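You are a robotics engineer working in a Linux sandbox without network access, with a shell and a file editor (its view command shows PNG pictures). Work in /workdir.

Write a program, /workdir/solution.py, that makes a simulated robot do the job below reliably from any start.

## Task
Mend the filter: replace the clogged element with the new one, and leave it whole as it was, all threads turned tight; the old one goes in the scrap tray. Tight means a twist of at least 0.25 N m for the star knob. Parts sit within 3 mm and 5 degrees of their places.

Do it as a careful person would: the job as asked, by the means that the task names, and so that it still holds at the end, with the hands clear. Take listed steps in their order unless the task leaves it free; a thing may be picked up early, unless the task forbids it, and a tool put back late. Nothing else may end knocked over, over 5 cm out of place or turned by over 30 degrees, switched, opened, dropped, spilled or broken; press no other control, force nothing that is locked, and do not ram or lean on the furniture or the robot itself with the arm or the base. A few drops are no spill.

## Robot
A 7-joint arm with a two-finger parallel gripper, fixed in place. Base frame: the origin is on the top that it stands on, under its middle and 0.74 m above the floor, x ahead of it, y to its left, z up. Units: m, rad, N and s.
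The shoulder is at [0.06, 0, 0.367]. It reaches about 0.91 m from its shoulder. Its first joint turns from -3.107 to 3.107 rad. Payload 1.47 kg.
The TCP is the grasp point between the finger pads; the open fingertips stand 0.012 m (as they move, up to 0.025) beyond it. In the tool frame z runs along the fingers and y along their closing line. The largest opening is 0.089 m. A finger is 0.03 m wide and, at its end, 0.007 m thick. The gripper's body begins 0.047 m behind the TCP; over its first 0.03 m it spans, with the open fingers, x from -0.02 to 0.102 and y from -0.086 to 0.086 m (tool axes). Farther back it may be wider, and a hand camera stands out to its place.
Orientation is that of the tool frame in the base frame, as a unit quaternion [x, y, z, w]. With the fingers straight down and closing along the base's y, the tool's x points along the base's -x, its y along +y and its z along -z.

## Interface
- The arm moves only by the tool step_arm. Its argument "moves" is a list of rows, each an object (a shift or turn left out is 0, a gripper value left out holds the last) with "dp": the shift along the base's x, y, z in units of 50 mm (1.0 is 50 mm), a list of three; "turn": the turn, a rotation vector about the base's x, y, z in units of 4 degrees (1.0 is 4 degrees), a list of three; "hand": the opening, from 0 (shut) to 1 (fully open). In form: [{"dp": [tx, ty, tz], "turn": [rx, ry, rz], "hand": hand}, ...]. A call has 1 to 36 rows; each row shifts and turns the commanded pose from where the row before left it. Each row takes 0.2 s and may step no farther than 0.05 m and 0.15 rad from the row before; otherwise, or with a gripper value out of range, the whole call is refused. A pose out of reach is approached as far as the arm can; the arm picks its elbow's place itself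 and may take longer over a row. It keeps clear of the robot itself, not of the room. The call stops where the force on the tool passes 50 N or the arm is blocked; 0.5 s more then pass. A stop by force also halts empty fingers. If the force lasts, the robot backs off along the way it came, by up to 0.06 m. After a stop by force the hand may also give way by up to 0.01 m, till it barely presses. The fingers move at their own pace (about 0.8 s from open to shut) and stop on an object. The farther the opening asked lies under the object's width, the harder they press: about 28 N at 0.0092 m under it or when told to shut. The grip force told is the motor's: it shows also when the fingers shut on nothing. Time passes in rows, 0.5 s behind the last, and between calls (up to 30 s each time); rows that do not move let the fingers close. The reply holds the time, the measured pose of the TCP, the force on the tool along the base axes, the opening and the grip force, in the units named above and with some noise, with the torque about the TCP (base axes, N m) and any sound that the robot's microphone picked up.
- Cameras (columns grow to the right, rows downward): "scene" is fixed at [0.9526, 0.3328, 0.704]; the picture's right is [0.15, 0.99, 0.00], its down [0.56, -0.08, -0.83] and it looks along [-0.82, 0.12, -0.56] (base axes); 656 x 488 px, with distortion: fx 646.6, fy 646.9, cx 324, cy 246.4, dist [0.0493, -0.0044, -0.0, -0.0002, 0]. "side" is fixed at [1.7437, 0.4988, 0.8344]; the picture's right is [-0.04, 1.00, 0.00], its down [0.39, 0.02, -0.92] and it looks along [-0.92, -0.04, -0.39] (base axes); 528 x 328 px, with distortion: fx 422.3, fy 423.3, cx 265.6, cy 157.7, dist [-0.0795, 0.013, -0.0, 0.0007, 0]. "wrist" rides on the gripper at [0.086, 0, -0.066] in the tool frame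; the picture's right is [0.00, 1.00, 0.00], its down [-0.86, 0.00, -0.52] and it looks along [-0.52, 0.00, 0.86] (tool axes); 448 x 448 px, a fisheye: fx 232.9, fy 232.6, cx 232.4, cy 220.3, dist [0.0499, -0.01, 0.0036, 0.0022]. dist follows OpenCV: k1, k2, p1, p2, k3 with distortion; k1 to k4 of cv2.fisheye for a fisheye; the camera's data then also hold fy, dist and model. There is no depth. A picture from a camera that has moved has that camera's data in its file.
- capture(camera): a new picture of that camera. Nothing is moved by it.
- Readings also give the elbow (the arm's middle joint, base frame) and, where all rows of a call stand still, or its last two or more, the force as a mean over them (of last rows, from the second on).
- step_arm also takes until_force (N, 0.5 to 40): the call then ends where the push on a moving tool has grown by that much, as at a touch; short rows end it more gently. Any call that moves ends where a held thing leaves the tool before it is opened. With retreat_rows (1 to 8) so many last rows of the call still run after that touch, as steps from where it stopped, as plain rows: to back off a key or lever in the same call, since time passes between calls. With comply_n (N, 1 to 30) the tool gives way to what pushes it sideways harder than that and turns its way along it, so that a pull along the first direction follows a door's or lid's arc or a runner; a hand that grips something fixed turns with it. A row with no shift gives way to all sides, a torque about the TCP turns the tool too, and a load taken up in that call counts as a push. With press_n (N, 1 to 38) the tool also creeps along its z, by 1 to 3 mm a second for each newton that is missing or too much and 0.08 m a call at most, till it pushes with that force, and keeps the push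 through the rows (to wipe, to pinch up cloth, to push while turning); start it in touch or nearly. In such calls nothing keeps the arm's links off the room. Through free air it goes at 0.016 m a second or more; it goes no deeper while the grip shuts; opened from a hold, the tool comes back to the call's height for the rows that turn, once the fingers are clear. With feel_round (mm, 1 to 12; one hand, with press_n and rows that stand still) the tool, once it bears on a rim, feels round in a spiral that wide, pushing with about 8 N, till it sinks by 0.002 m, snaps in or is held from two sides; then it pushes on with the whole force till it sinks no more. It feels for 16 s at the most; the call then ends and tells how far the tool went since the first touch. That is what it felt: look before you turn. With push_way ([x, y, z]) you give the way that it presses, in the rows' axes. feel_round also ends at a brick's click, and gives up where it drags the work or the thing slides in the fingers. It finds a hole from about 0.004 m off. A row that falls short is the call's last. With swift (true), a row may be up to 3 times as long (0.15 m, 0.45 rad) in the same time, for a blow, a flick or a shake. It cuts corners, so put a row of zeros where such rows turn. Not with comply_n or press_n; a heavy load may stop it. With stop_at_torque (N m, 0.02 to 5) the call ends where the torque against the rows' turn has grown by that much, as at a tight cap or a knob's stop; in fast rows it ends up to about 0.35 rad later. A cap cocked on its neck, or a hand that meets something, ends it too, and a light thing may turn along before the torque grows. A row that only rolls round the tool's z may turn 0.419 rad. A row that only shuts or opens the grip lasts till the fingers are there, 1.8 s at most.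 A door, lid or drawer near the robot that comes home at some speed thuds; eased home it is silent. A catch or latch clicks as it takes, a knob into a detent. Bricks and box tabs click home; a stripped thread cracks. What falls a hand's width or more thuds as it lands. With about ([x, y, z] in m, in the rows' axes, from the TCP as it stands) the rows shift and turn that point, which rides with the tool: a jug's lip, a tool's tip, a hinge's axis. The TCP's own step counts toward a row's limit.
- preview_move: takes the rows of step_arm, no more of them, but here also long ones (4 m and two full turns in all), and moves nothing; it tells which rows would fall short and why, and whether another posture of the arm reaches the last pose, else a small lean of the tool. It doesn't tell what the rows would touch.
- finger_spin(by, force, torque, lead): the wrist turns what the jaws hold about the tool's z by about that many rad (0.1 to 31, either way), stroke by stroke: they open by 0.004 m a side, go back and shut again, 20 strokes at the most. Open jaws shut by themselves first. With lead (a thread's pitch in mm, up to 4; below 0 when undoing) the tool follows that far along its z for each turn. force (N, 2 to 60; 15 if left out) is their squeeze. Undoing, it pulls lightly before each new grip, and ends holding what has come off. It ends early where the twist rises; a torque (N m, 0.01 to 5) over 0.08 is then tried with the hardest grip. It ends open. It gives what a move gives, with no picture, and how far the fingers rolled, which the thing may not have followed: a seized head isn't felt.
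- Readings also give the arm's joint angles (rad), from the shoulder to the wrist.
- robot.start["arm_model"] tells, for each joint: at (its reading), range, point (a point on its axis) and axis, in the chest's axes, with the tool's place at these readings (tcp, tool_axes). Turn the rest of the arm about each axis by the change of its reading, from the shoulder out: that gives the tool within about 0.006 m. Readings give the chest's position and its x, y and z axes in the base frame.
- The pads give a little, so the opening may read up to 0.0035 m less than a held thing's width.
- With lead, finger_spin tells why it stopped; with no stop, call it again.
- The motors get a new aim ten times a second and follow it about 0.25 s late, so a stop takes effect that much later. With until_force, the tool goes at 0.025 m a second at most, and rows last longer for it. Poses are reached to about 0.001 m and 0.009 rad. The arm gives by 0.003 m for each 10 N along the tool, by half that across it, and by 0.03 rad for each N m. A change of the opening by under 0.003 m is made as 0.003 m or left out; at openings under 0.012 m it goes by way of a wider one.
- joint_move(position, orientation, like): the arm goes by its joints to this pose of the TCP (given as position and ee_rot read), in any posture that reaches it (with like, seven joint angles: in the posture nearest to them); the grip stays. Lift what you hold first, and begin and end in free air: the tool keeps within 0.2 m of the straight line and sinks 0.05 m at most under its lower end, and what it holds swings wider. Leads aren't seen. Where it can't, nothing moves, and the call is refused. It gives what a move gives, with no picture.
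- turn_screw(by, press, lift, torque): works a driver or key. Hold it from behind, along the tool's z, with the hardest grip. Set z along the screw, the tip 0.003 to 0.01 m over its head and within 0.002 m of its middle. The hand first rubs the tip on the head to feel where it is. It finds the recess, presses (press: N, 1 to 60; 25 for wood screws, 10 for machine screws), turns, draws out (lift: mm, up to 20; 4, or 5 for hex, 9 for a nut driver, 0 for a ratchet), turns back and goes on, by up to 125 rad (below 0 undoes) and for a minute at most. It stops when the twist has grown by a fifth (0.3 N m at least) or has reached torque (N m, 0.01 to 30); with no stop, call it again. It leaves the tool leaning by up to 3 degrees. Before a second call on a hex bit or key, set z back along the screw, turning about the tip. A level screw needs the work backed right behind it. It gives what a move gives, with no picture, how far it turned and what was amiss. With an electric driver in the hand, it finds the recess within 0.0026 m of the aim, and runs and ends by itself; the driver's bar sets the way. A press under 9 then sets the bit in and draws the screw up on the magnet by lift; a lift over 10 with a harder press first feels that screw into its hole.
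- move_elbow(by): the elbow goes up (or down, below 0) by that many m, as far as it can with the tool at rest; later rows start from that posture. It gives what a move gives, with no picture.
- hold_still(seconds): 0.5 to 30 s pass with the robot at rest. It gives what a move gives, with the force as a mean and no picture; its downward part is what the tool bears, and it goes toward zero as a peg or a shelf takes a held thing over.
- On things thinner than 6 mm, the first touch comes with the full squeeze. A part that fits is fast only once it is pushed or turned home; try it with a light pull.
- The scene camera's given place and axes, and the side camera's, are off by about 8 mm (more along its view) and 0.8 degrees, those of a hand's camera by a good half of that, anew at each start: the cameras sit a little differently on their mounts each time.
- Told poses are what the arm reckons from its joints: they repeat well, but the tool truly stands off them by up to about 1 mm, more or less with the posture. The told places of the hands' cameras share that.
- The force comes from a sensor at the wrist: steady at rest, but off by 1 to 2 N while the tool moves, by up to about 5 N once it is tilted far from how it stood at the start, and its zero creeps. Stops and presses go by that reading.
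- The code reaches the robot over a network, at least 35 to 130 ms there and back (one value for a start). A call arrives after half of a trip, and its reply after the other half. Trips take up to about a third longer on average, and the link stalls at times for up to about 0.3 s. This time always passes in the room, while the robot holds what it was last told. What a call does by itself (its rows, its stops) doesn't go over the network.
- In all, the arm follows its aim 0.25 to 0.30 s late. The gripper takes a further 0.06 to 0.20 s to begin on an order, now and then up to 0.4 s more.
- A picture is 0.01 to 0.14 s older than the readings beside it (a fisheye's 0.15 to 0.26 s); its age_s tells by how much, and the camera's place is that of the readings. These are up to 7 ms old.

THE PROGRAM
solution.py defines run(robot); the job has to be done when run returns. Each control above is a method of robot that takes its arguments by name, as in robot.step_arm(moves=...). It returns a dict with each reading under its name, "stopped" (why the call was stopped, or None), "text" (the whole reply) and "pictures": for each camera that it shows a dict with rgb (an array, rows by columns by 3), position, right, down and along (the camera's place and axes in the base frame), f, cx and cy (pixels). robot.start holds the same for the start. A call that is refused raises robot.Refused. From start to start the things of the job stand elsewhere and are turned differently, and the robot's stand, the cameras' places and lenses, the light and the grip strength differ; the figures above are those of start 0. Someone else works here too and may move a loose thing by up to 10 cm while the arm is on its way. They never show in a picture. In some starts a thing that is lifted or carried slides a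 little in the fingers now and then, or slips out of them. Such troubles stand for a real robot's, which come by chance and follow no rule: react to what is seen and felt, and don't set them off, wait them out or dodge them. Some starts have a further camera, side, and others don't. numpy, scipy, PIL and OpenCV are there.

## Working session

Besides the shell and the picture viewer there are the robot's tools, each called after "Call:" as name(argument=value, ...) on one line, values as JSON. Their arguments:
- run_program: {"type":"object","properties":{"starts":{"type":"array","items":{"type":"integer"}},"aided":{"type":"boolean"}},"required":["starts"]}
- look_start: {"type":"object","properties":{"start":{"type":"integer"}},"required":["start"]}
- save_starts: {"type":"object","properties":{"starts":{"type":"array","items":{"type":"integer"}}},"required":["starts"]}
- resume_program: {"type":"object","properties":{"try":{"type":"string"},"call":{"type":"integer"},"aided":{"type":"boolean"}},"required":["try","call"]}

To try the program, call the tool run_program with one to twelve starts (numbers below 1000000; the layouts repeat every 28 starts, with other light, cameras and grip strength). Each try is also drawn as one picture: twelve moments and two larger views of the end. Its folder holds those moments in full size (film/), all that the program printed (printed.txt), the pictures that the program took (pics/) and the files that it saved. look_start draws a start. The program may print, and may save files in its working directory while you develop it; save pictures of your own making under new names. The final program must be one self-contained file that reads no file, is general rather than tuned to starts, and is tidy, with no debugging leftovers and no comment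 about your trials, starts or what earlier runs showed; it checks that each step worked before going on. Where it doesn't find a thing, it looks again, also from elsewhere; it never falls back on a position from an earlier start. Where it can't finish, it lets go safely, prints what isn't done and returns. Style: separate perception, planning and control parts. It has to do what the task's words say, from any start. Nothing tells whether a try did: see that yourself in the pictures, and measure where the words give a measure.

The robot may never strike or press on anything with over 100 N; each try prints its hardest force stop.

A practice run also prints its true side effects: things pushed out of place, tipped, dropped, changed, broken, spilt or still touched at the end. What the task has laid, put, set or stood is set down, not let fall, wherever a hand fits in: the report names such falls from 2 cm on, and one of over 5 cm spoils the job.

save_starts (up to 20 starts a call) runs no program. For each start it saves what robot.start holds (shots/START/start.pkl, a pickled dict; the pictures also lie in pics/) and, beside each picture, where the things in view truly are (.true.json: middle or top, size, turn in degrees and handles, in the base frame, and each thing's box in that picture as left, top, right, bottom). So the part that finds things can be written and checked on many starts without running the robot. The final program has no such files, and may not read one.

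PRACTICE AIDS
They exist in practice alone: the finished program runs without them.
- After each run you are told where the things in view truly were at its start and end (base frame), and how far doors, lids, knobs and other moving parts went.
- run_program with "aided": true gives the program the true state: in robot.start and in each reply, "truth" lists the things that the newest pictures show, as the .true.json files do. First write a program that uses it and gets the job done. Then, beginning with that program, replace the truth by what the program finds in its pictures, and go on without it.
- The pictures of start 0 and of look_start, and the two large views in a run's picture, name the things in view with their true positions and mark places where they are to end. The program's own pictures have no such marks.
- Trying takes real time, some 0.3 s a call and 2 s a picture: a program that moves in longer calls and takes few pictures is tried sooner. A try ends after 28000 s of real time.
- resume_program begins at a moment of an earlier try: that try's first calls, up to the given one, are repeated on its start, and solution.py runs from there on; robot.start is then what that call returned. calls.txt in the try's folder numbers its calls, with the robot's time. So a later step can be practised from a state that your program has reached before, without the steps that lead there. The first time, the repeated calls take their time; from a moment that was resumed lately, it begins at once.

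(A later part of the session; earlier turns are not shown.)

```bash
cd /workdir && cat src/a_head.py src/b_models.py src/e_plan.py
```

```text
"""Replace the clogged element of a coolant filter.

The filter is a stack on a threaded rod: element, brass cap, bowl, star knob.
The file has four parts: models of the things, perception, planning, control.
"""
from contextlib import suppress
from dataclasses import dataclass, field, replace
from itertools import islice, product

import cv2
import numpy as np
from scipy import ndimage
from scipy.optimize import least_squares, minimize
from scipy.spatial.transform import Rotation

UP = np.array([0.0, 0.0, 1.0])


class Trouble(Exception):
    """A step could not be finished."""


def unit(v):
    return v / np.maximum(np.linalg.norm(v, axis=-1, keepdims=True), 1e-12)


def rot(vector):
    return Rotation.from_rotvec(vector).as_matrix()


def rotvec(matrix):
    return Rotation.from_matrix(matrix).as_rotvec()


def wrap(angle, period=2 * np.pi):
    return (angle + period / 2) % period - period / 2


def heading(angle):
    return np.array([np.cos(angle), np.sin(angle), 0.0])


def at(xy, z):
    return np.array([xy[0], xy[1], z], float)


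@dataclass(frozen=True)
class Pose:
    """A place and axes. A part's origin is the middle of its foot, its z the bore."""
    p: np.ndarray
    R: np.ndarray = field(default_factory=lambda: np.eye(3))

    def __matmul__(self, other):
        return Pose(self.p + self.R @ other.p, self.R @ other.R)

    def inverse(self):
        return Pose(-self.R.T @ self.p, self.R.T)

    def to_outer(self, points):
        return np.asarray(points) @ self.R.T + self.p

    def to_inner(self, points):
        return (np.asarray(points) - self.p) @ self.R

    def shifted(self, by):
        return Pose(self.p + by, self.R)

    @property
    def axis(self):
        return self.R[:, 2]

    @property
    def tilt(self):
        return float(np.arccos(np.clip(self.R[2, 2], -1, 1)))

    @property
    def yaw(self):
        return float(np.arctan2(self.R[1, 0], self.R[0, 0]))


# ---------------------------------------------------------------------------
# Models of the things
# ---------------------------------------------------------------------------

@dataclass(frozen=True, eq=False)
class Part:
    """A turned part: its outline and the edges that show on it. Models of one name are one part."""
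    name: str
    colour: str
    profile: tuple          # (z, radius) from the foot to the top
    rims: tuple             # (z, radius, cue, side): circles that show as edges
    walls: tuple            # (z from, z to, radius): cylinders that show in outline
    grip_z: float           # the TCP's height above its foot in a grip from above
    pinch_z: float          # the height on it at which the pads press
    grip_width: float
    slide: float            # how far it can slide down in the fingers and still be held
    seat_z: float           # height of its foot in the assembled filter
    rests: tuple            # tilts in which it can lie when it has fallen
    rights_itself: float    # a tilt from which it still falls back on its foot
    lobe_depth: float = 0.0
    grazing: float = 0.0    # sine of the flattest sight at which marks on its wall are sought

    def __eq__(self, other):
        return self.name == other.name

    def __hash__(self):
        return hash(self.name)

    @property
    def height(self):
        return self.profile[-1][0]

    @property
    def radius(self):
        return max(r for _, r in self.profile)

    def middle(self, pose):
        return pose.to_outer(self.height / 2 * UP)

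    def lobed(self, radius, angle):
        """The radius at that angle; only the widest rings carry the six lobes."""
        depth = self.lobe_depth * (radius > 0.7 * self.radius)
        return radius - depth * (1 - np.cos(6 * angle)) / 2

    def contains(self, points, margin=0.0):
        """Which points (in the part's frame) lie deeper in it than the margin."""
        z = points[..., 2]
        radius = np.interp(z, *zip(*self.profile))
        radius = self.lobed(radius, np.arctan2(points[..., 1], points[..., 0]))
        inside = np.hypot(points[..., 0], points[..., 1]) < radius - margin
        return inside & (z > margin) & (z < self.height - margin)

    def ring(self, z, radius, count):
        angle = np.arange(count) * 2 * np.pi / count
        r = self.lobed(np.full(count, radius), angle)
        return np.stack([r * np.cos(angle), r * np.sin(angle), np.full(count, z)], -1)

    def hull(self):
        return np.vstack([self.ring(z, radius, 12) for z, radius in self.profile])

    def gripped_at(self, pinch_z):
        return replace(self, pinch_z=pinch_z, grip_z=pinch_z + self.grip_z - self.pinch_z)

    def resting(self, tilt, turn=0.0):
        """Its pose on the bench, with its middle over the origin and its top leaning towards `turn`."""
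        R = rot(turn * UP) @ rot([0, tilt, 0]) @ rot(np.pi / 6 * UP)
        return Pose(at(-R[:, 2] * self.height / 2, -(self.hull() @ R.T)[:, 2].min()), R)


KNOB = Part("star knob", "dark",
            profile=((0, 0.010), (0.0119, 0.010), (0.012, 0.020), (0.0228, 0.0202), (0.0247, 0.004)),
            rims=((0.012, 0.020, "dark", "outline"), (0.0228, 0.0202, "dark", "outline")),
            walls=(), grip_z=0.029, pinch_z=0.017, grip_width=0.039, slide=0.015, seat_z=0.144,
            rests=(0.86, np.pi / 2, np.pi), rights_itself=0.2, lobe_depth=0.004)
ROUND_KNOB = replace(KNOB, lobe_depth=0.0, profile=tuple((z, min(r, 0.0185)) for z, r in KNOB.profile),
                     rims=tuple((z, 0.0185, cue, side) for z, _, cue, side in KNOB.rims))
KNOB_TURNS = np.radians([0, 20, 40])
BOWL = Part("filter bowl", "blue",
            profile=((0, 0.029), (0.0995, 0.029), (0.104, 0.026)),
            rims=((0.104, 0.026, "blue", "outline"), (0.0995, 0.029, "blue", "outline"),
                  (0.0594, 0.029, "dark", "below"), (0.0654, 0.029, "dark", "above"),
                  (0.104, 0.0045, "dark", "inside")),
            walls=((0.016, 0.056, 0.029), (0.069, 0.099, 0.029)),
            grip_z=0.086, pinch_z=0.080, grip_width=0.058, slide=0.032, seat_z=0.040,
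            rests=(np.pi / 2, np.pi), rights_itself=0.15)
CAP = Part("brass cap", "brass",
           profile=((0, 0.019), (0.004, 0.019), (0.0041, 0.010), (0.019, 0.010)),
           rims=((0.0, 0.019, "brass", "outline"), (0.004, 0.019, "brass", "outline"),
                 (0.019, 0.010, "brass", "outline"), (0.019, 0.0046, "dark", "inside")),
           walls=(), grip_z=0.031, pinch_z=0.013, grip_width=0.020, slide=0.010, seat_z=0.120,
           rests=(2.11, np.pi), rights_itself=0.8)
NEW = Part("new element", "grey",
           profile=((0, 0.022), (0.080, 0.022)),
           rims=((0.080, 0.022, "grey", "outline"), (0.0, 0.022, "dark", "outline"),
                 (0.080, 0.008, "dark", "inside")),
           walls=(), grip_z=0.072, pinch_z=0.064, grip_width=0.044, slide=0.026, seat_z=0.040,
           rests=(np.pi / 2,), rights_itself=0.2)
OLD = replace(NEW, name="clogged element", colour="dark",
              rims=((0.080, 0.022, "any", "outline"), (0.0, 0.022, "dark", "outline"),
                    (0.080, 0.008, "dark", "inside")),
              walls=((0.014, 0.074, 0.0215),))


def fallen_element(part):
    ends = tuple(rim for z in (0.0, 0.080) for rim in ((z, 0.022, "any", "outline"), (z, 0.008, "dark", "inside")))
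    return replace(part, rims=ends, walls=((0.008, 0.074, 0.0215),))


FALLEN = {  # the edges that show on each part when it lies, and where it is gripped then
    KNOB: replace(KNOB, grip_z=0.034,
                  rims=KNOB.rims + ((0.0, 0.010, "dark", "outline"), (0.0, 0.0035, "dark", "inside"))),
    BOWL: replace(BOWL, grazing=0.4, rims=BOWL.rims + ((0.0, 0.029, "blue", "outline"),)),
    CAP: replace(CAP, grip_z=0.019, pinch_z=0.002, grip_width=0.038),
    NEW: fallen_element(NEW),
    OLD: fallen_element(OLD)}
ELEMENTS = (NEW, OLD)

ROD_TOP = 0.152
PITCH = 0.00125
BASE_RADIUS, BASE_HEIGHT = 0.038, 0.052
PLATE, PORTS = np.array([0.063, 0.048, 0.008]), np.array([0.072, 0.012, 0.038])  # half length, half width, height
TRAY_SIZE, TRAY_FLOOR = np.array([0.160, 0.130, 0.035]), 0.004
LEAFLET_SIZE = np.array([0.420, 0.193, 0.265])
LEAFLET_FACE = np.array([[-0.21, 0, 0], [0.21, 0, 0], [0.21, 0.135, 0.265], [-0.21, 0.135, 0.265]])


def flipped(part, pose):
    """The pose in which a part with like ends fills the same room the other way round."""
    return pose @ Pose(part.height * UP, np.diag([1.0, -1.0, -1.0]))


def box(xs, ys, zs):
    return np.array([[x, y, z] for x in xs for y in ys for z in zs], float)


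def fingertip_reach(gap):
    """How far the fingertips stand beyond the TCP at that opening."""
    return float(np.interp(gap, [0, 0.02, 0.04, 0.06, 0.075, 0.089],
                           [0.025, 0.025, 0.0235, 0.0205, 0.017, 0.012]))


def gripper_outline(gap):
    """Blocks (tool frame) that cover what the wrist camera sees of the gripper."""
    tip, pad = fingertip_reach(gap), gap / 2
    blocks = [box((-0.022, 0.022), (-0.07, -0.02, 0.02, 0.07), (-0.07, -0.040))]
    for side in (-1, 1):
        blocks.append(box((-0.018, 0.018), (side * (pad - 0.001), side * (pad + 0.012)), (-0.06, tip + 0.003)))
        blocks.append(box((-0.020, 0.020), (side * (pad + 0.004), side * (pad + 0.024)), (-0.06, tip - 0.02)))
        blocks.append(box((-0.020, 0.020), (side * (pad + 0.004), side * 0.09), (-0.06, tip - 0.042)))
    return blocks


def gripper_points(gap):
    """Points (tool frame) on the fingers, body, camera and wrist."""
    tip, pad, span = fingertip_reach(gap), gap / 2, np.linspace
    points = [box((-0.02, 0, 0.02), span(-0.05, 0.05, 5), (-0.047,)),
              box((-0.04, 0.04), span(-0.05, 0.05, 5), (-0.085, -0.12, -0.16, -0.21, -0.26)),
              box((-0.066,), (-0.025, 0, 0.025), (-0.085, -0.11, -0.14)),
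              box((0.07, 0.087, 0.104), (-0.02, 0, 0.02), (-0.047, -0.075, -0.1))]
    for side in (-1, 1):
        points += [box((-0.015, 0, 0.015), (side * pad, side * (pad + 0.008)), (tip, tip - 0.015)),
                   box((-0.016, 0.016), (side * (pad + 0.018),), (tip - 0.03,)),
                   box((-0.018, 0.018), (side * (pad + 0.025), side * (pad + 0.042)), (tip - 0.058, tip - 0.09))]
    return np.vstack(points)


# ---------------------------------------------------------------------------
# Planning
# ---------------------------------------------------------------------------

SHOULDER = np.array([0.06, 0.0, 0.367])
ARM_LENGTH, WRIST_LENGTH, WRIST_OFFSET = 0.649, 0.247, 0.076
FULL_GAP = 0.0888
MAX_TWIST = np.radians(152)
LEANS = np.radians([0, 12, 24, 36, -12, -24])
STEEP_LEANS = np.radians(np.arange(-35, 66, 5))
SURVEY_HEIGHT = 0.36


def box_distance(points, low, high):
    beyond = np.maximum(np.asarray(low) - points, points - np.asarray(high))
    return np.linalg.norm(np.maximum(beyond, 0), axis=-1) + np.minimum(beyond.max(-1), 0)


def cylinder_distance(points, radius, height):
    flat = np.stack([np.hypot(points[..., 0], points[..., 1]), points[..., 2]], -1)
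    return box_distance(flat, (-radius, 0), (radius, height))


class Bench:
    """What is known of the things on the bench."""

    def __init__(self, base, chart, leaflet):
        self.base, self.chart, self.leaflet = base, chart, leaflet
        self.axis = base.p      # the foot of the rod's axis
        self.tray = None
        self.parts = {}
        self.failed_grips = []  # tool poses from which a part could not be seen or taken

    def fixed_distance(self, points):
        """The distance from each point to the filter's base and rod, the robot's stand and the leaflet."""
        local = self.base.to_inner(points)
        distances = [box_distance(local, -size * [1, 1, 0], size) for size in (PLATE + 0.004 * UP, PORTS)]
        distances += [cylinder_distance(local, BASE_RADIUS, BASE_HEIGHT), cylinder_distance(local, 0.004, ROD_TOP),
                      box_distance(points, (-0.25, -0.19, 0), (0.17, 0.19, 0.105))]
        if self.leaflet is not None:
            local, (width, depth, height) = self.leaflet.to_inner(points), LEAFLET_SIZE
            face = local @ [0, -0.89, 0.455]
            distances.append(np.maximum(box_distance(local, (-width / 2, 0, 0), (width / 2, depth, height)), face))
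        return np.min(distances, 0)

    def distance(self, points, ignore=()):
        """The distance from each point to the nearest thing."""
        distances = [self.fixed_distance(points)]
        if self.tray is not None:
            half = TRAY_SIZE * [0.5, 0.5, 1]
            local = self.tray.to_inner(points)
            hollow = box_distance(local, -half * [1, 1, 0] + 0.004, half + [-0.004, -0.004, 1])
            distances.append(np.maximum(box_distance(local, -half * [1, 1, 0], half), -hollow))
        distances += [cylinder_distance(pose.to_inner(points), part.radius, part.height)
                      for part, pose in self.parts.items() if part not in ignore]
        return np.min(distances, 0)

    def hidden(self, points, eye):
        """Which points lie in or behind the fixed things, seen from the eye."""
        steps = np.linspace(0, 0.4, 40)[:, None, None] * unit(eye - points)
        return (self.fixed_distance(points + steps) < 0).any(0)

    def on_rod(self, pose):
        """Whether a part at that pose has its bore round the rod, or over it."""
        return pose.tilt < 0.35 and np.linalg.norm((pose.to_outer((ROD_TOP - pose.p[2]) * UP) - self.axis)[:2]) < 0.012

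    def over_tray(self, places):
        return (np.abs(self.tray.to_inner(places)[..., :2]) < TRAY_SIZE[:2] / 2).all(-1)

    def ground(self, places, part):
        """The points under those places on which the part would rest: on the bench,
        the tray's floor, the filter's plate or what is on the rod."""
        local = self.base.to_inner(places)
        heights = PLATE[2] * (np.abs(local[..., :2]) < PLATE[:2]).all(-1)
        if self.tray is not None:
            heights = heights + TRAY_FLOOR * self.over_tray(places)
        for other, pose in self.parts.items():
            if other != part and self.on_rod(pose):
                over = np.hypot(local[..., 0], local[..., 1]) < other.radius
                heights = np.maximum(heights, over * (pose.p[2] + other.height))
        return places * [1, 1, 0] + heights[..., None] * UP

    def in_tray(self, part):
        middle = part.middle(self.parts[part])
        return bool(self.over_tray(middle) and middle[2] < part.height / 2 + 0.012)

    def stands(self, part):
        """Whether the part stands upright on the bench or in the tray."""
        pose = self.parts[part]
        return pose.tilt < 0.1 and pose.p[2] < TRAY_FLOOR + 0.002

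    def room_round(self, part):
        return self.distance(self.parts[part].to_outer(part.hull()), ignore=[part]).min()

    def failures_at(self, tool, angle=np.pi):
        """How many grips have failed near that pose, turned from it by that angle at most."""
        return sum(np.linalg.norm(other.p - tool.p) < 0.02 and np.linalg.norm(rotvec(other.R.T @ tool.R)) <= angle
                   for other in self.failed_grips)

    def shift_axis(self, axis):
        """Takes a better measure of the rod's axis, for the parts on the rod too."""
        self.parts = {part: Pose(at(axis, pose.p[2]), pose.R) if self.on_rod(pose) else pose
                      for part, pose in self.parts.items()}
        self.axis = axis

    def seat_of(self, part):
        return at(self.axis, part.seat_z)

    def tray_places(self):
        return self.tray.to_outer(box((0, -0.03, 0.03), (0, -0.015, 0.015), (TRAY_FLOOR,)))


def forearm_points(tool):
    """Points under the wrist's joints and the forearm."""
    back = unit(at(SHOULDER - tool.p, 0))
    knuckle = tool.p - WRIST_LENGTH * tool.axis + WRIST_OFFSET * unit(back - (back @ tool.axis) * tool.axis)
    return np.array([knuckle + step * back + (0.25 * step - 0.05) * UP + side * np.cross(UP, back)
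                     for step in (0, 0.08, 0.16) for side in (-0.04, 0.04)])


def hand_points(tool, gap, held=None):
    """Points on the hand, the forearm and what is held, given as (part, grip), also if that has slid."""
    points = [tool.to_outer(gripper_points(gap)), forearm_points(tool)]
    if held is not None:
        part, grip = held
        hull = (tool @ grip).to_outer(part.hull())
        points += [hull, hull - part.slide * UP]
    return np.vstack(points)


def tool_pose(place, yaw, lean=0.0):
    """The fingers point down, the camera stands towards `yaw`, and the fingertips lean that way."""
    return Pose(np.array(place, float), rot(yaw * UP) @ rot([0, -lean, 0]) @ np.diag([1.0, -1.0, -1.0]))


def azimuth(place):
    return float(np.arctan2(place[1], place[0] - SHOULDER[0]))


def stance(tool):
    """A tool pose as seen from the shoulder: azimuth, distance, height, wrist twist and lean."""
    yaw = np.arctan2(tool.R[0, 1], -tool.R[1, 1])
    return np.array([azimuth(tool.p), np.linalg.norm((tool.p - SHOULDER)[:2]), tool.p[2],
                     wrap(azimuth(tool.p) - yaw), np.arctan2(tool.axis @ heading(yaw), -tool.axis[2])])


def from_stance(values):
    angle, distance, height, twist, lean = values
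    return tool_pose(at(SHOULDER + distance * heading(angle), height), angle - twist, lean)


def spare_reach(tool):
    """How much farther the arm could stretch at that pose."""
    offset = tool.p - WRIST_LENGTH * tool.axis - SHOULDER
    along = offset @ tool.axis
    return ARM_LENGTH - np.hypot(along, np.linalg.norm(offset - along * tool.axis) - WRIST_OFFSET)


def within_reach(tool):
    """The pose, drawn towards the robot as far as the arm's length asks."""
    while spare_reach(tool) < 0.012:
        tool = tool.shifted(0.005 * unit(at(SHOULDER - tool.p, 0)))
    return tool


def line(start, end, step=0.045, turn=0.14):
    """The rows' poses on the straight way between two poses."""
    shift, rotation = end.p - start.p, rotvec(end.R @ start.R.T)
    count = int(max(1, np.ceil(np.linalg.norm(shift) / step), np.ceil(np.linalg.norm(rotation) / turn)))
    return [Pose(start.p + share * shift, rot(share * rotation) @ start.R) for share in np.arange(1, count + 1) / count]


def sweep(start, end):
    """The rows' poses on a way round the robot's stand that keeps the wrist within its range."""
    first, last = stance(start), stance(end)
    change = np.abs(last - first)
    count = int(np.ceil(max(np.hypot(change[0] * max(first[1], last[1]), np.hypot(change[1], change[2])) / 0.04,
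                            (change[0] + change[3] + change[4]) / 0.135, 1)))
    poses = [start] + [from_stance(first + share * (last - first)) for share in np.arange(1, count) / count] + [end]
    return [pose for a, b in zip(poses, poses[1:]) for pose in line(a, b)]


def route(bench, start, end, gap, held=None):
    """Rows' poses from start to end: up, across at the lowest height that clears everything, and down."""
    lowest, room = max(start.p[2], end.p[2]), 0.006
    if np.linalg.norm((end.p - start.p)[:2]) > 0.04:
        below = max(pose.p[2] - hand_points(pose, gap, held)[:, 2].min() for pose in (start, end))
        tallest = NEW.height if held and held[0] == BOWL else BOWL.height
        lowest, room = below + tallest + 0.006, 0.012  # over anything that may have been moved
    for height in np.arange(lowest, max(lowest, 0.43) + 0.001, 0.008):
        up, over = (within_reach(Pose(at(pose.p, max(height, pose.p[2])), pose.R)) for pose in (start, end))
        across = sweep(up, over)
        points = np.vstack([hand_points(pose, gap, held) for pose in across])
        if min(bench.distance(points).min(), points[:, 2].min()) > room:
            return line(start, up) + across + line(over, end)
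    raise Trouble("there is no clear way for the arm")


def opening_for(part):
    return min(FULL_GAP, part.grip_width + 0.028)


def grip_pose(part, pose, yaw, lean, roll=0.0):
    """The tool's pose for a grip with that yaw, lean and roll round the part, clear of what the part rests on."""
    tool = Pose(pose.to_outer(part.pinch_z * UP), rot(roll * pose.axis) @ tool_pose(pose.p, yaw, lean).R)
    tool = tool.shifted((part.pinch_z - part.grip_z) * tool.axis)
    pad = part.grip_width / 2 + 0.008
    tips = tool.to_outer(box((-0.015, 0.015), (-pad, pad), (fingertip_reach(part.grip_width),)))
    return tool.shifted(max(0.0, pose.to_outer(part.hull())[:, 2].min() + 0.003 - tips[:, 2].min()) * UP)


def clears_bench(tool, part):
    """Whether the hand, holding the part, stays off the bench top."""
    points = gripper_points(part.grip_width)
    return bool((tool.to_outer(points)[:, 2] > np.where(points[:, 2] > -0.02, 0.0015, 0.007)).all())


def pose_cost(bench, tool, part):
    """How awkward it is to come down to that pose with open fingers; infinite where it can't be done."""
    _, distance, _, twist, lean = stance(tool)
    cramped = distance - WRIST_LENGTH * np.sin(lean) * np.cos(twist) < 0.2 or forearm_points(tool)[:, 2].min() < 0.02
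    stretched = min(spare_reach(tool), spare_reach(tool.shifted(0.10 * UP))) < 0.012
    if abs(twist) > MAX_TWIST or cramped or stretched or not clears_bench(tool, part):
        return np.inf
    points = hand_points(tool, opening_for(part))
    room = bench.distance(np.vstack([points, points + 0.03 * UP]), ignore=[part]).min()
    if room < 0.002:
        return np.inf
    return 0.3 * abs(twist) + 4 * abs(lean) + 4 * (1 - min(room, 0.03) / 0.03) ** 2 + 3 * bench.failures_at(tool, 0.7)


def setting_pose(part, grip, place, yaw, tilt=0.0):
    """The tool's pose, with that yaw, in which a part held so rests on the place with that tilt."""
    upright = np.arctan2(grip.axis[0], -grip.axis[2])
    R = tool_pose(place, yaw, upright - np.sign(upright) * tilt).R
    lowest = (grip.to_outer(part.hull()) @ R.T)[:, 2].min()
    return Pose(place - at(R @ part.middle(grip), lowest), R)


def foot_heading(pose):
    return np.arctan2(-pose.axis[1], -pose.axis[0])


def best_setting(bench, part, grip, places, tilt=0.0):
    """The cost and the tool's pose of the best way to set a held part down at the first of the places,
    or else at another. A part that is laid down has to be handy for the next grip."""
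    def cost(tool):
        total, pose = pose_cost(bench, tool, part), tool @ grip
        if tilt > part.rights_itself and np.isfinite(total):
            if bench.distance(pose.to_outer(part.hull())).min() < 0.02:
                return np.inf
            total += pose_cost(bench, grip_pose(part, pose, foot_heading(pose), min(0.6 * tilt, 0.95)), part)
        return total

    options = []
    for place, twist in product(places, np.arange(-5, 6) * np.pi / 6):
        tool = setting_pose(part, grip, place, azimuth(place) + twist, tilt)
        options.append((cost(tool) + 20 * np.linalg.norm(place - places[0]), tool))
    return min(options, key=lambda item: item[0])


def grip_yaws(part, pose):
    """Yaws for a grip on a part that stands on one of its ends; the knob is taken across its flats."""
    if part.lobe_depth:
        return pose.yaw + np.pi / 12 + np.arange(12) * np.pi / 6
    return azimuth(pose.p) + np.arange(24) * np.pi / 12


def best_grip(bench, part, pose, goals=()):
    """The tool's pose for the best grip on a standing part that is to go to one of the goals."""
    options = []
    for lean in LEANS:
        tools = [grip_pose(part, pose, yaw, lean) for yaw in grip_yaws(part, pose)]
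        onward = best_setting(bench, part, tools[0].inverse() @ pose, goals)[0] if len(goals) else 0.0
        options += [(min(onward, 50) + pose_cost(bench, tool, part), tool) for tool in tools]
    cost, tool = min(options, key=lambda item: item[0])
    if not np.isfinite(cost):
        raise Trouble(f"the hand finds no room to take the {part.name}")
    return tool


def least_tilt(part, grip):
    """The least tilt at which a part held so can be let go on the bench, and the tool's lean there; or None."""
    for tilt in (0.0, part.rights_itself) + part.rests:
        tool = setting_pose(part, grip, np.zeros(3), 0.0, tilt)
        lean = stance(tool)[4]
        if abs(lean) < STEEP_LEANS[-1] + 0.03 and clears_bench(tool, part):
            return tilt, lean
    return None


def turning_grips(bench, part, lying):
    """Grips on a fallen part, best first, as (tool pose, the part as gripped, its pose, the tilt to set it down with).
    The hand leans one way to take it and the other way to set it down, which turns it towards upright."""
    tall, on_end = part.height > 0.05, abs(lying.axis[2]) > 0.97
    pinches = np.linspace(part.pinch_z, part.height - part.pinch_z, 5) if tall else [part.pinch_z]
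    spare = (opening_for(part) - part.grip_width) / 2
    variants = [(0, 0), (0, -spare), (0, spare)]           # off centre, a finger gets in beside a wall
    variants += [(-0.3, 0), (0.3, 0)] * (tall and not on_end)  # rolled round the part, the hand reaches farther
    options = []
    for pose, pinch in product([lying] + [flipped(part, lying)] * (part in ELEMENTS), pinches):
        gripped = part.gripped_at(pinch)
        for yaw, lean in product(grip_yaws(part, pose) if on_end else foot_heading(pose) + [0, np.pi], STEEP_LEANS):
            grip = grip_pose(gripped, pose, yaw, lean).inverse() @ pose
            setting = grip.to_outer(part.hull())[:, 2].min() > -0.044 and least_tilt(part, grip)
            if setting:
                tilt, last_lean = setting
                for roll, aside in variants:
                    tool = grip_pose(gripped, pose, yaw, lean, roll)
                    tool = tool.shifted(aside * tool.R[:, 1])
                    cost = 12 * tilt + 4 * abs(last_lean) + lean ** 2 + last_lean ** 2 + 3 * bool(roll or aside)
                    options.append((cost + pose_cost(bench, tool, part), tool, gripped, pose, tilt))
    return [option[1:] for option in sorted(options, key=lambda item: item[0]) if np.isfinite(option[0])]


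def free_spots(bench, part, near):
    """Places on bare bench for the part, best first: near that point, in easy reach and apart from everything."""
    places, room = bench.chart.points[::2, ::2].reshape(-1, 3), bench.chart.room[::2, ::2].reshape(-1)
    places, room = places[room > 0.03], room[room > 0.03]
    room = np.minimum(room, bench.distance(places + 0.01 * UP, ignore=[part]))
    distance = np.linalg.norm((places - SHOULDER)[:, :2], axis=1)
    costs = np.linalg.norm((places - near)[:, :2], axis=1) + 3 * np.maximum(0.095 - room, 0)
    costs += 2 * np.maximum(np.abs(distance - 0.5) - 0.09, 0)
    costs[(room < part.radius + 0.015) | (distance < 0.3) | (distance > 0.69)] = np.inf
    while np.isfinite(costs.min()):
        place = places[costs.argmin()]
        costs[np.linalg.norm(places - place, axis=1) < 0.05] = np.inf
        yield place


def outlook_over(point):
    """The place high over the bench, in easy reach, from which to look round that point."""
    distance = np.clip(np.linalg.norm((point - SHOULDER)[:2]), 0.3, 0.62)
    return from_stance([azimuth(point), distance, SURVEY_HEIGHT - 0.03, 0, 0]).p


def outlook_places(bench, near):
    """Places from which to look round: over that point first, then round it."""
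    around = [near + 0.22 * heading(azimuth(near) + turn) for turn in np.radians([90, -90, 180, 0])]
    places = []
    for place in map(outlook_over, [near] + around + [bench.axis]):
        if all(np.linalg.norm(place - other) > 0.1 for other in places):
            places.append(place)
    return places
```

```bash
cd /workdir && cat src/c_view.py src/d_find.py
```

```text
# ---------------------------------------------------------------------------
# Perception
# ---------------------------------------------------------------------------

# How far a fit may move a part: rows of shift (m) and turn (rad), each of its likely size.
ON_BENCH = np.diag([0.005, 0.005, 0, 0, 0, 0.5])[[0, 1, 5]]
ON_ROD = np.diag([0.0005, 0.0005, 0.005, 0.01, 0.01, 0.5])
TUMBLED = np.diag([0.005, 0.005, 0.0005, 0.03, 0.03, 0.3])


def ramp(x, low, high):
    return np.clip((x - low) / (high - low), 0, 1)


class View:
    """A picture with its camera. Colours are taken relative to the bench's wood."""

    def __init__(self, picture, mount=None, gap=None):
        self.rgb = picture["rgb"].astype(np.float32)
        axes = np.array([picture["right"], picture["down"], picture["along"]], float).T
        self.told = Pose(np.array(picture["position"], float), Rotation.from_matrix(axes).as_matrix())
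        self.camera = self.told
        self.focal = np.array([picture["f"], picture.get("fy", picture["f"])])
        self.centre = np.array([picture["cx"], picture["cy"]])
        self.dist = np.array(picture.get("dist", np.zeros(5)), float)
        self.fisheye = picture.get("model") == "fisheye"
        self.tool, self.gap = None if mount is None else self.told @ mount.inverse(), gap
        self.valid = self._valid_pixels()
        self.cues, self.levels = self._colours()

    def mounted(self, error):
        """The camera's pose under a mounting error (shift, then turn, in its own axes)."""
        return self.told @ Pose(error[:3], rot(error[3:]))

    def project(self, points, camera=None):
        c = (camera or self.camera).to_inner(points)
        k, off_axis = self.dist, np.maximum(np.hypot(c[..., 0], c[..., 1]), 1e-9)
        if self.fisheye:
            t = np.arctan2(off_axis, c[..., 2])
            bent = t * (1 + k[0] * t ** 2 + k[1] * t ** 4 + k[2] * t ** 6 + k[3] * t ** 8)
            bent = np.where(t < 1.4, bent, 9.0)
        else:
            t = off_axis / np.maximum(c[..., 2], 1e-6)
            bent = np.where(t < 1.2, t * (1 + k[0] * t ** 2 + k[1] * t ** 4), 9.0)
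        return self.centre + self.focal * c[..., :2] * (bent / off_axis)[..., None]

    def sample(self, image, pixels):
        """Bilinear samples of a one- or three-channel image; 0 outside it."""
        flat = pixels.reshape(-1, 2).astype(np.float32)
        padded = np.resize(flat, (len(flat) // 1024 + 1, 1024, 2))
        values = cv2.remap(image, padded, None, cv2.INTER_LINEAR)
        return values.reshape(-1, *image.shape[2:])[:len(flat)].reshape(pixels.shape[:-1] + image.shape[2:])

    def cue_at(self, cue, points):
        """A colour cue at points of the room, and whether the picture shows them."""
        pixels = self.project(points)
        return self.sample(self.cues[cue], pixels), self.sample(self.valid, pixels) > 0.99

    def _valid_pixels(self):
        """The pixels that show neither the lens's black corners nor the gripper."""
        valid = np.ones(self.rgb.shape[:2], np.uint8)
        if self.fisheye:
            rows, columns = np.indices(valid.shape)
            lit = self.rgb.max(-1) > 12
            far = np.hypot(columns - self.centre[0], rows - self.centre[1]) > 0.9 * self.focal[0]
            valid = cv2.erode((lit | ~far).astype(np.uint8), np.ones((5, 5), np.uint8))
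        if self.tool is not None:
            for corners in gripper_outline(self.gap):
                pixels = self.project(self.tool.to_outer(corners))
                cv2.fillConvexPoly(valid, cv2.convexHull(np.round(pixels).astype(np.int32)), 0)
        return valid.astype(np.float32)

    def _colours(self):
        """For each colour a cue from 0 to 1, and a level that falls across its edges."""
        log = np.log(cv2.GaussianBlur(self.rgb, (0, 0), 0.6) + 8)
        red, blue, light = log[..., 0] - log[..., 1], log[..., 2] - log[..., 1], log[..., 1]
        plain = (self.valid > 0) & (np.abs(red - 0.08) < 0.25) & (np.abs(blue + 0.2) < 0.3) & (light > 4.3)
        if plain.sum() > 500:
            low, high = np.percentile((red - blue)[plain], [62, 90])
            plain &= (red - blue >= low) & (red - blue <= high)
        else:
            plain = self.valid > 0
        red, blue, light = (x - np.median(x[plain]) for x in (red, blue, light))
        cool, glare = blue - red, ramp(light, 0.15, 0.25) * ramp(self.rgb[..., 0], 235, 250)
        cues = {"blue": ramp(cool, 0.36, 0.58),
                "red": ramp(red, 0.32, 0.64),
                "brass": np.maximum(ramp(-blue, 0.15, 0.4) * ramp(-red, -0.6, -0.45), glare),
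                "dark": ramp(-light, 0.45, 1.05),
                "grey": ramp(cool, 0.05, 0.12) * ramp(-cool, -0.5, -0.36),
                "wood": ramp(-cool, -0.1, -0.05) * ramp(cool, -0.18, -0.1) * ramp(light, -0.9, -0.6)}
        cues["dark"] *= 1 - np.maximum(cues["blue"], cues["red"])
        cues["paper"] = cues["grey"] * ramp(light, -0.5, -0.2)
        cues["bench"] = np.maximum(cues["wood"], ramp(light, 0.0, 0.1))  # these two hold in glare, too
        cues["tray"] = ramp(red, 0.1, 0.25)
        return cues, {"blue": cool, "grey": cool, "brass": -blue, "dark": -light}


def model_edges(part, pose, view, covers=()):
    """The part's edges that the camera can see: points, tangents and a point on
    the side where the cue is high (all in the part's frame), and the cues."""
    eye = pose.to_inner(view.camera.p)
    points, tangents, inner, cues, outline = [], [], [], [], []

    def add(where, along, towards, cue, in_outline):
        points.append(where), tangents.append(along), inner.append(towards)
        cues.extend([cue] * len(where)), outline.extend([in_outline] * len(where))

    for z, radius, cue, side in part.rims:
        ring = part.ring(z, radius, 72 if radius > 0.015 else 36)
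        towards = {"below": ring - 0.001 * UP, "above": ring + 0.001 * UP}.get(side, ring * [0.95, 0.95, 1])
        along = unit(np.roll(ring, -1, 0) - np.roll(ring, 1, 0))
        facing = (unit(eye - ring) * np.cross(along, UP)).sum(1) >= (part.grazing if side in ("below", "above") else -2)
        add(ring[facing], along[facing], towards[facing], cue, side == "outline")
    for low, high, radius in part.walls:
        if np.hypot(*eye[:2]) > 1.1 * radius:
            spread = np.arccos(radius / np.hypot(*eye[:2]))
            for angle in np.arctan2(eye[1], eye[0]) + np.array([-spread, spread]):
                line = radius * heading(angle) + np.arange(low, high, 0.003)[:, None] * UP
                add(line, np.tile(UP, (len(line), 1)), line * [0.95, 0.95, 1], part.colour, False)
    points, tangents, inner = np.vstack(points), np.vstack(tangents), np.vstack(inner)
    steps = np.geomspace(0.0008, 0.12, 36)[:, None, None] * unit(eye - points)
    hidden = part.contains(points + steps, 0.00015).any(0)
    hidden |= np.array(outline) & part.contains(points - steps, 0.00015).any(0)
    for other, other_pose in covers:
        hidden |= other.contains(other_pose.to_inner(pose.to_outer(points + steps)), -0.0015).any(0)
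    return points[~hidden], tangents[~hidden], inner[~hidden], np.array(cues)[~hidden]


def match_edges(part, pose, view, reach, covers=()):
    """Finds the picture's edge within `reach` pixels of each model edge point.
    Gives the points (part frame), their edge pixels, the normals, and how many were sought."""
    points, tangents, inner, cues = model_edges(part, pose, view, covers)
    pixels = view.project(pose.to_outer(points))
    along = unit(view.project(pose.to_outer(points + 1e-4 * tangents)) - pixels)
    normals = along[:, ::-1] * [1, -1]
    normals *= np.sign(((pixels - view.project(pose.to_outer(inner))) * normals).sum(1))[:, None]
    offsets = np.arange(-reach - 1.5, reach + 1.6, 0.5)
    lines = pixels[:, None] + offsets[:, None] * normals[:, None]
    shown = view.sample(view.valid, lines[:, np.abs(offsets) <= 2]).min(1) > 0.99
    points, pixels, normals, lines, cues = (x[shown] for x in (points, pixels, normals, lines, cues))
    if len(points) == 0:
        return points, pixels, normals, 0
    slope = ndimage.gaussian_filter1d(view.sample(view.rgb, lines), 1.4, axis=1, order=1, mode="nearest")
    strength = np.linalg.norm(slope, axis=-1)
    fall = np.ones_like(strength)
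    for cue in set(cues) - {"any"}:
        values = view.sample(view.levels[cue], lines[cues == cue])
        fall[cues == cue] = ramp(-ndimage.gaussian_filter1d(values, 2, axis=1, order=1, mode="nearest"), 0, 0.015)
    merit = strength * fall * np.exp(-0.5 * (offsets / (reach + 1)) ** 2) * (view.sample(view.valid, lines) > 0.99)
    peaks = (strength[:, 1:-1] >= strength[:, :-2]) & (strength[:, 1:-1] > strength[:, 2:])
    merit = merit[:, 1:-1] * peaks * (np.abs(offsets[1:-1]) <= reach)
    rows, best = np.arange(len(points)), merit.argmax(1) + 1
    before, top, after = (strength[rows, best + i] for i in (-1, 0, 1))
    found = merit.max(1) > 2.0
    shift = offsets[best] + 0.25 * (after - before) / np.maximum(2 * top - before - after, 1e-6)
    return points[found], (pixels + shift[:, None] * normals)[found], normals[found], len(points)


def edge_errors(view, pose, match, camera=None):
    points, pixels, normals, _ = match
    return ((view.project(pose.to_outer(points), camera) - pixels) * normals).sum(1)


def fit_part(part, pose, views, freedom, reaches=(5, 3, 2, 1.5), covers=()):
    """Moves the pose along the rows of `freedom` (shift and turn about the grip
    point, each scaled to its likely size) till the edges fit the pictures.
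    Gives the pose and the share of its edges that the pictures confirm."""
    pivot, freedom = pose.to_outer(part.pinch_z * UP), np.atleast_2d(freedom)

    def moved(x):
        change = x @ freedom
        turn = rot(change[3:])
        return Pose(pivot + change[:3] + turn @ (pose.p - pivot), turn @ pose.R)

    def errors(x):
        return np.concatenate([edge_errors(v, moved(x), m) for v, m in zip(views, matches)] + [0.5 * x])

    x = np.zeros(len(freedom))
    for reach in reaches:
        matches = [match_edges(part, moved(x), view, reach, covers) for view in views]
        if sum(len(m[0]) for m in matches) < 8:
            return pose, 0.0
        x = least_squares(errors, x, loss="cauchy", f_scale=max(0.4, reach / 4), max_nfev=15).x
    return moved(x), float((np.abs(errors(x)[:-len(x)]) < 0.8).sum() / sum(m[3] for m in matches))


def shows_bare(view, place, radius, cue, held):
    """Whether the ground round the place has the cue's colour, as far as the held part leaves it in sight."""
    part, grip = held
    points = place + np.vstack([NEW.ring(0, share * radius, 16) for share in (0.3, 0.65, 1.0)])
    rays = points + np.linspace(0, 1, 60)[:, None, None] * (view.camera.p - points)
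    values, shown = view.cue_at(cue, points)
    shown &= ~part.contains((view.tool @ grip).to_inner(rays), -0.005).any(0)
    return bool((values[shown] < 0.4).sum() <= 0.12 * shown.sum())


def calibrate(views, centre):
    """Finds the wrist camera's mounting error, the filter's axis and the knob's turn from
    views taken all round the closed filter. Also gives the share of edges confirmed."""
    scale = np.array([0.005] * 3 + [0.008] * 3 + [0.03] * 2 + [1.0])

    def state(x):
        x = x * scale
        axis = centre[:2] + x[6:8]
        return x[:6], Pose(at(axis, BOWL.seat_z)), Pose(at(axis, KNOB.seat_z), rot(x[8] * UP))

    def misfit(x, matches):
        error, bowl, knob = state(x)
        return np.concatenate([edge_errors(view, pose, match, view.mounted(error))
                               for view, pair in zip(views, matches) for pose, match in zip((bowl, knob), pair)])

    def errors(x, matches):
        prior = np.repeat(0.25 * x[:6], 150)  # edge errors come in runs, so the prior needs weight
        return np.concatenate([misfit(x, matches), x, prior])

    def refine(x, star, reaches):
        for reach in reaches:
            error, bowl, knob = state(x)
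            for view in views:
                view.camera = view.mounted(error)
            matches = [(match_edges(BOWL, bowl, view, reach, [(star, knob)]), match_edges(star, knob, view, reach))
                       for view in views]
            x = least_squares(errors, x, args=(matches,), loss="cauchy", f_scale=max(0.5, reach / 4), max_nfev=15).x
        sought = sum(match[3] for pair in matches for match in pair)
        return x, float((np.abs(misfit(x, matches)) < 1).sum() / max(1, sought))

    x, _ = refine(np.zeros(9), ROUND_KNOB, (16, 12, 8, 5))
    x, share = max((refine(np.append(x[:8], turn), KNOB, (4, 3, 2, 1.5)) for turn in KNOB_TURNS), key=lambda r: r[1])
    error, _, knob = state(x)
    for view in views:
        view.camera = view.mounted(error)
    return error, knob, share


def grid(centre, half, step):
    """Points on the bench's plane, in a square round the centre."""
    line = np.arange(-half, half + step / 2, step)
    return at(centre, 0) + np.stack(np.meshgrid(line, line, [0.0], indexing="ij"), -1)[:, :, 0]


def outline_score(view, hull, places, cue):
    """How well the cue fills the hull's outline and ends at it, for the hull shifted
    to each place. Also gives the share of the outline that is in the picture."""
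    pixels = view.project(places[:, None] + hull)
    angles = np.arange(10) * np.pi / 5
    ways = np.stack([np.cos(angles), np.sin(angles)], -1)
    rim = np.take_along_axis(pixels, (pixels @ ways.T).argmax(1)[..., None], 1)
    rim = np.concatenate([rim, (rim + np.roll(rim, -1, 1)) / 2], 1)
    ways = np.vstack([ways, unit(ways + np.roll(ways, -1, 0))])
    middle = rim.mean(1, keepdims=True)
    size = np.linalg.norm(rim - middle, axis=-1).min(1)[:, None, None]
    inside = np.concatenate([middle + share * (rim - middle) for share in (0.35, 0.8)], 1)
    outside = rim + ways * (1.5 + 0.15 * size)

    def mean(samples):
        shown = view.sample(view.valid, samples)
        return (view.sample(view.cues[cue], samples) * shown).sum(1) / (shown.sum(1) + 1), shown.mean(1)

    (filled, shown), (spilt, _) = mean(inside), mean(outside)
    return filled - 0.8 * spilt, shown


def bore_score(view, part, places):
    """How much each place looks like a standing element: a dark bore in a lighter, even ring."""
    top = places[:, None] + part.height * UP
    bore = view.project(top + part.ring(0, 0.004, 5))
    ring = view.project(top + part.ring(0, 0.015, 10))
    around = view.sample(view.levels["dark"], ring)
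    contrast = view.sample(view.levels["dark"], bore).mean(1) - around.max(1)
    coloured = sum(view.sample(view.cues[cue], ring).mean(1) for cue in ("blue", "red", "brass"))
    return ramp(contrast, 0, 1.0) * (1 - coloured), view.sample(view.valid, ring).min(1)


def best_places(views, places, look_at, scorer, hidden=None, count=4, apart=0.02):
    """The best-scoring places, as (score, place). A view counts only where it
    shows the point `look_at` above the place."""
    total, weight = np.zeros(len(places)), np.zeros(len(places))
    for view in views:
        score, shown = scorer(view, places)
        shown = shown * (shown > 0.4)
        if hidden is not None:
            likely = score > 0.1
            shown[likely] *= ~hidden(places[likely] + look_at, view.camera.p)
        total, weight = total + score * shown, weight + shown
    scores, found = total / (weight + 0.3), []
    while len(found) < count and len(scores) and scores.max() > 0.12:
        best = scores.argmax()
        found.append((float(scores[best]), places[best]))
        scores = np.where(np.linalg.norm(places - places[best], axis=1) < apart, -1, scores)
    return found


def showing(views, places, offsets, cue):
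    """The places at which some view shows the cue at most of the offsets."""
    places = places.reshape(-1, 3)
    return places[np.max([view.cue_at(cue, places[:, None] + offsets)[0].mean(1) for view in views], 0) > 0.4]


def snap(pose, corners, views, cue, sign=1):
    """Slides and turns the pose on the bench till the cue (times the sign) falls most
    across the sides of a flat polygon, given by its corners."""
    ends = np.roll(corners, -1, 0)
    points = corners + np.linspace(0.05, 0.95, 14)[:, None, None] * (ends - corners)
    outward = unit((corners + ends) / 2 - corners.mean(0)) * np.array([0.002, 0.005, 0.012])[:, None, None, None]

    def moved(x):
        return pose @ Pose(at(0.01 * x, 0), rot(0.04 * x[2] * UP))

    def cost(x):
        total, sides = 0.0, moved(x).to_outer([points - outward, points + outward])
        for view in views:
            (inner, outer), (shown, also) = view.cue_at(cue, sides)
            total += sign * ((outer - inner) * shown * also).sum()
        return total

    return moved(minimize(cost, np.zeros(3), method="Nelder-Mead",
                          options={"initial_simplex": np.eye(4, 3), "xatol": 0.03, "fatol": 1, "maxfev": 150}).x)


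def find_filter(views, centre=(0, 0), half=0.9, least=0.3):
    """Likely places of the closed filter, best first: a blue bowl under a dark knob."""
    bowl = BOWL.hull() * [1, 1, 0.88] + (BOWL.seat_z + 0.012) * UP
    knob = KNOB.ring(KNOB.seat_z + 0.018, 0.008, 6)

    def scorer(view, places):
        score, shown = outline_score(view, bowl, places, "blue")
        return score + 0.3 * view.cue_at("dark", places[:, None] + knob)[0].mean(1), shown

    places = showing(views, grid(centre, half, 0.005), BOWL.ring(0.135, 0.027, 6), "blue")
    found = best_places(views, places, 0.1 * UP, scorer, count=3, apart=0.05)
    return [place for score, place in found if score > least]


def find_tray(views, centre, half):
    """The red tray's pose, or None."""
    hull = box(*[(-size / 2, size / 2) for size in TRAY_SIZE[:2]], (0, TRAY_SIZE[2]))
    places = showing(views, grid(centre, half, 0.006), CAP.ring(0.02, 0.04, 6), "red")
    found = []
    for R in (rot(turn * UP) for turn in np.arange(12) * np.pi / 12):
        def scorer(view, places):
            return outline_score(view, hull @ R.T, places, "red")
        found += [(score, Pose(place, R)) for score, place in best_places(views, places, 0.02 * UP, scorer, count=1)]
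    score, pose = max(found, key=lambda item: item[0], default=(0, None))
    return snap(pose, hull[[1, 3, 7, 5]], views, "red") if score > 0.4 else None


def find_base(views, axis):
    """The pose of the filter's base; its x runs through the two brass ports."""
    ports = box((-0.064, -0.054, 0.054, 0.064), (-0.005, 0.005), (0.032,))
    poses = [Pose(axis, rot(turn * UP)) for turn in np.radians(np.arange(0, 180, 2))]
    scores = [sum(view.cue_at("brass", pose.to_outer(ports))[0].sum() for view in views) for pose in poses]
    return poses[ndimage.gaussian_filter1d(scores, 2, mode="wrap").argmax()]


class BenchMap:
    """The bench top seen from above: where its wood is bare, and where paper shows."""
    STEP, HALF = 0.005, 0.6

    def __init__(self, views, centre):
        self.views, self.points = views, grid(centre, self.HALF, self.STEP)
        wood, shown = map(np.array, zip(*(view.cue_at("wood", self.points) for view in views)))
        paper = np.array([view.cue_at("paper", self.points)[0] for view in views])
        self.seen = shown.any(0)
        self.wood = cv2.medianBlur((wood * shown).max(0), 3)
        self.paper = (paper * shown).sum(0) / np.maximum(shown.sum(0), 1) * (1 - self.wood)
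        self.room = ndimage.distance_transform_edt(np.pad(self.wood > 0.5, 1))[1:-1, 1:-1] * self.STEP

    def leaflet(self):
        """The pose of the middle of the leaflet's front edge (its y runs to the back), or None."""
        half = LEAFLET_SIZE[0] / 2
        offsets, best = grid((0, 0), half + 0.04, self.STEP), (0.05, None)
        wood = np.where(self.seen, self.wood, 0.2).astype(np.float32)
        paper = np.where(self.seen, self.paper, 0.3).astype(np.float32)

        def mean(image, mask):
            return np.maximum(cv2.filter2D(image, -1, (mask / mask.sum()).astype(np.float32),
                                           borderType=cv2.BORDER_CONSTANT), 0)

        for R in (rot(turn * UP) for turn in np.radians(np.arange(0, 360, 3))):
            x, y, _ = np.moveaxis(offsets @ R, -1, 0)
            across, front = np.abs(x) < half, (y > 0.002) & (y < 0.03)
            score = mean(wood, across & (y < 0) & (y > -0.02)) * mean(paper, across & (y > 0) & (y < 0.025))
            score *= mean(1 - wood, across & (y > 0) & (y < 0.12))
            for side in (-1, 1):
                score *= mean(wood, (side * x > half + 0.008) & (side * x < half + 0.04) & front)
            score *= (self.points - self.points.mean((0, 1))) @ R[:, 1] > 0  # it faces the filter
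            if score.max() > best[0]:
                best = (score.max(), Pose(self.points[np.unravel_index(score.argmax(), score.shape)], R))
        return best[1] and snap(best[1], LEAFLET_FACE, self.views, "wood", -1)


def fit_turned(part, pose, views, freedom, reaches=(7, 4, 2, 1.5)):
    """Fits a part near that pose, from each turn of its lobes. Gives its pose and the share confirmed."""
    starts = [Pose(pose.p, pose.R @ rot(turn * UP)) for turn in (KNOB_TURNS if part.lobe_depth else (0.0,))]
    return max((fit_part(part, start, views, freedom, reaches) for start in starts), key=lambda fit: fit[1])


def outline_places(part, pose, views, places, hidden, count):
    """The best places, as (score, place), by which to shift the pose so that the part's colour fills it."""
    def scorer(view, places):
        return outline_score(view, pose.to_outer(part.hull()), places, part.colour)
    return best_places(views, places, pose.to_outer(part.height * UP) * UP + 0.01 * UP, scorer, hidden, count)


def standing_fits(part, views, centre, half, bench):
    """Fits, as (pose, share confirmed), of the part standing upright in that square."""
    if part in ELEMENTS:
        places = showing(views, bench.ground(grid(centre, half, 0.002), part), [part.height * UP], "dark")
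        found = best_places(views, places, part.height * UP, lambda v, p: bore_score(v, part, p), bench.hidden)
    else:
        body = part.ring(0.8 * part.height, 0.4 * part.radius, 5)
        places = showing(views, bench.ground(grid(centre, half, 0.003), part), body, part.colour)
        found = outline_places(part, Pose(np.zeros(3)), views, places, bench.hidden, 4)
    places = [place for _, place in found] + [bench.ground(centre, part)]
    return [fit_turned(part, Pose(place), views, ON_BENCH) for place in places]


def fallen_fits(part, views, centre, half, bench):
    """Fits of the part lying in that square."""
    body = part.ring(part.radius, 0.4 * part.radius, 5)
    places = showing(views, bench.ground(grid(centre, half, 0.15 * part.radius), part), body, part.colour)
    fits = []
    for tilt in part.rests:
        level, found = tilt == np.pi / 2, []
        doubt = 0.15 * (tilt == np.pi and part.height > 2 * part.radius)  # a tall part seldom lands on its head
        for turn in np.arange(1 if tilt == np.pi else 8 if level else 16) * np.pi / 8:
            best = outline_places(part, part.resting(tilt, turn), views, places, bench.hidden, 2)
            found += [(score, turn, place) for score, place in best]
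        for _, turn, place in sorted(found, key=lambda item: -item[0])[:3]:
            for way in (turn, turn + np.pi) if level else (turn,):
                pose = part.resting(tilt, way).shifted(place)
                pose, share = fit_turned(FALLEN[part], pose, views, np.vstack([ON_BENCH, [0, 0, 0, *0.3 * pose.axis]]))
                fits.append((pose, share - doubt))
    return fits


def rod_fits(part, views, axis):
    """Fits of the part on the rod, at its seat or caught above it."""
    heights = np.linspace(part.seat_z, ROD_TOP, 1 + int((ROD_TOP - part.seat_z) / 0.007))
    return [fit_turned(part, Pose(at(axis, height)), views, ON_ROD) for height in heights]


def propped_fits(part, views, fits, bench):
    """The best of the fits, let free to rise and lean, where something there could prop the part up."""
    starts = [pose for pose, _ in sorted(fits, key=lambda fit: -fit[1])[:4]]
    for pose, share in (fit_part(FALLEN[part], pose, views, TUMBLED, (10, 7, 4, 2, 1.5)) for pose in starts):
        hull = pose.to_outer(part.hull())
        if hull[:, 2].min() > -0.002 and -0.004 < bench.distance(hull, ignore=[part]).min() < 0.002:
            yield pose, share - 0.12


def best_fit(fits, least):
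    pose, share = max(fits, key=lambda fit: fit[1], default=(None, 0))
    return pose if share > least else None


def find_standing(part, views, centre, half, bench):
    """The pose of the part where it stands upright in that square, or None."""
    return best_fit(standing_fits(part, views, centre, half, bench), 0.55)


def part_fits(part, views, centre, half, bench):
    """Fits of the part in that square, whichever way it stands or lies, but not where another part is."""
    others = [other.middle(pose) for other, pose in bench.parts.items() if other != part and not bench.on_rod(pose)]

    def apart(fits):
        return [fit for fit in fits if all(np.linalg.norm(part.middle(fit[0]) - other) > 0.02 for other in others)]

    upright = part if part in ELEMENTS else FALLEN[part]
    fits = apart(standing_fits(upright, views, centre, half, bench) + fallen_fits(part, views, centre, half, bench))
    fits += apart(propped_fits(part, views, fits, bench))
    if np.abs(bench.axis - centre)[:2].max() < half:
        fits += rod_fits(replace(part, grazing=upright.grazing), views, bench.axis)
    return fits


def find_part(part, views, centre, half, bench):
    """The pose of the part in that square, or None."""
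    pose = best_fit(part_fits(part, views, centre, half, bench), 0.55)
    return flipped(part, pose) if pose and part in ELEMENTS and pose.tilt > 2.5 else pose


def axis_from_grips(grips, guess):
    """The rod's axis from grips on the knob, given as (tool pose, force). While the thread holds
    the knob, the middle of the fingers lies over the rod along their closing line."""
    ways = np.array([tool.R[:2, 1] for tool, _ in grips])
    offsets = [tool.R[:2, 1] @ (tool.p + 0.0001 * force - guess)[:2] for tool, force in grips]
    return guess + at(np.linalg.solve(ways.T @ ways + 0.2 * np.eye(2), ways.T @ offsets), 0)
```

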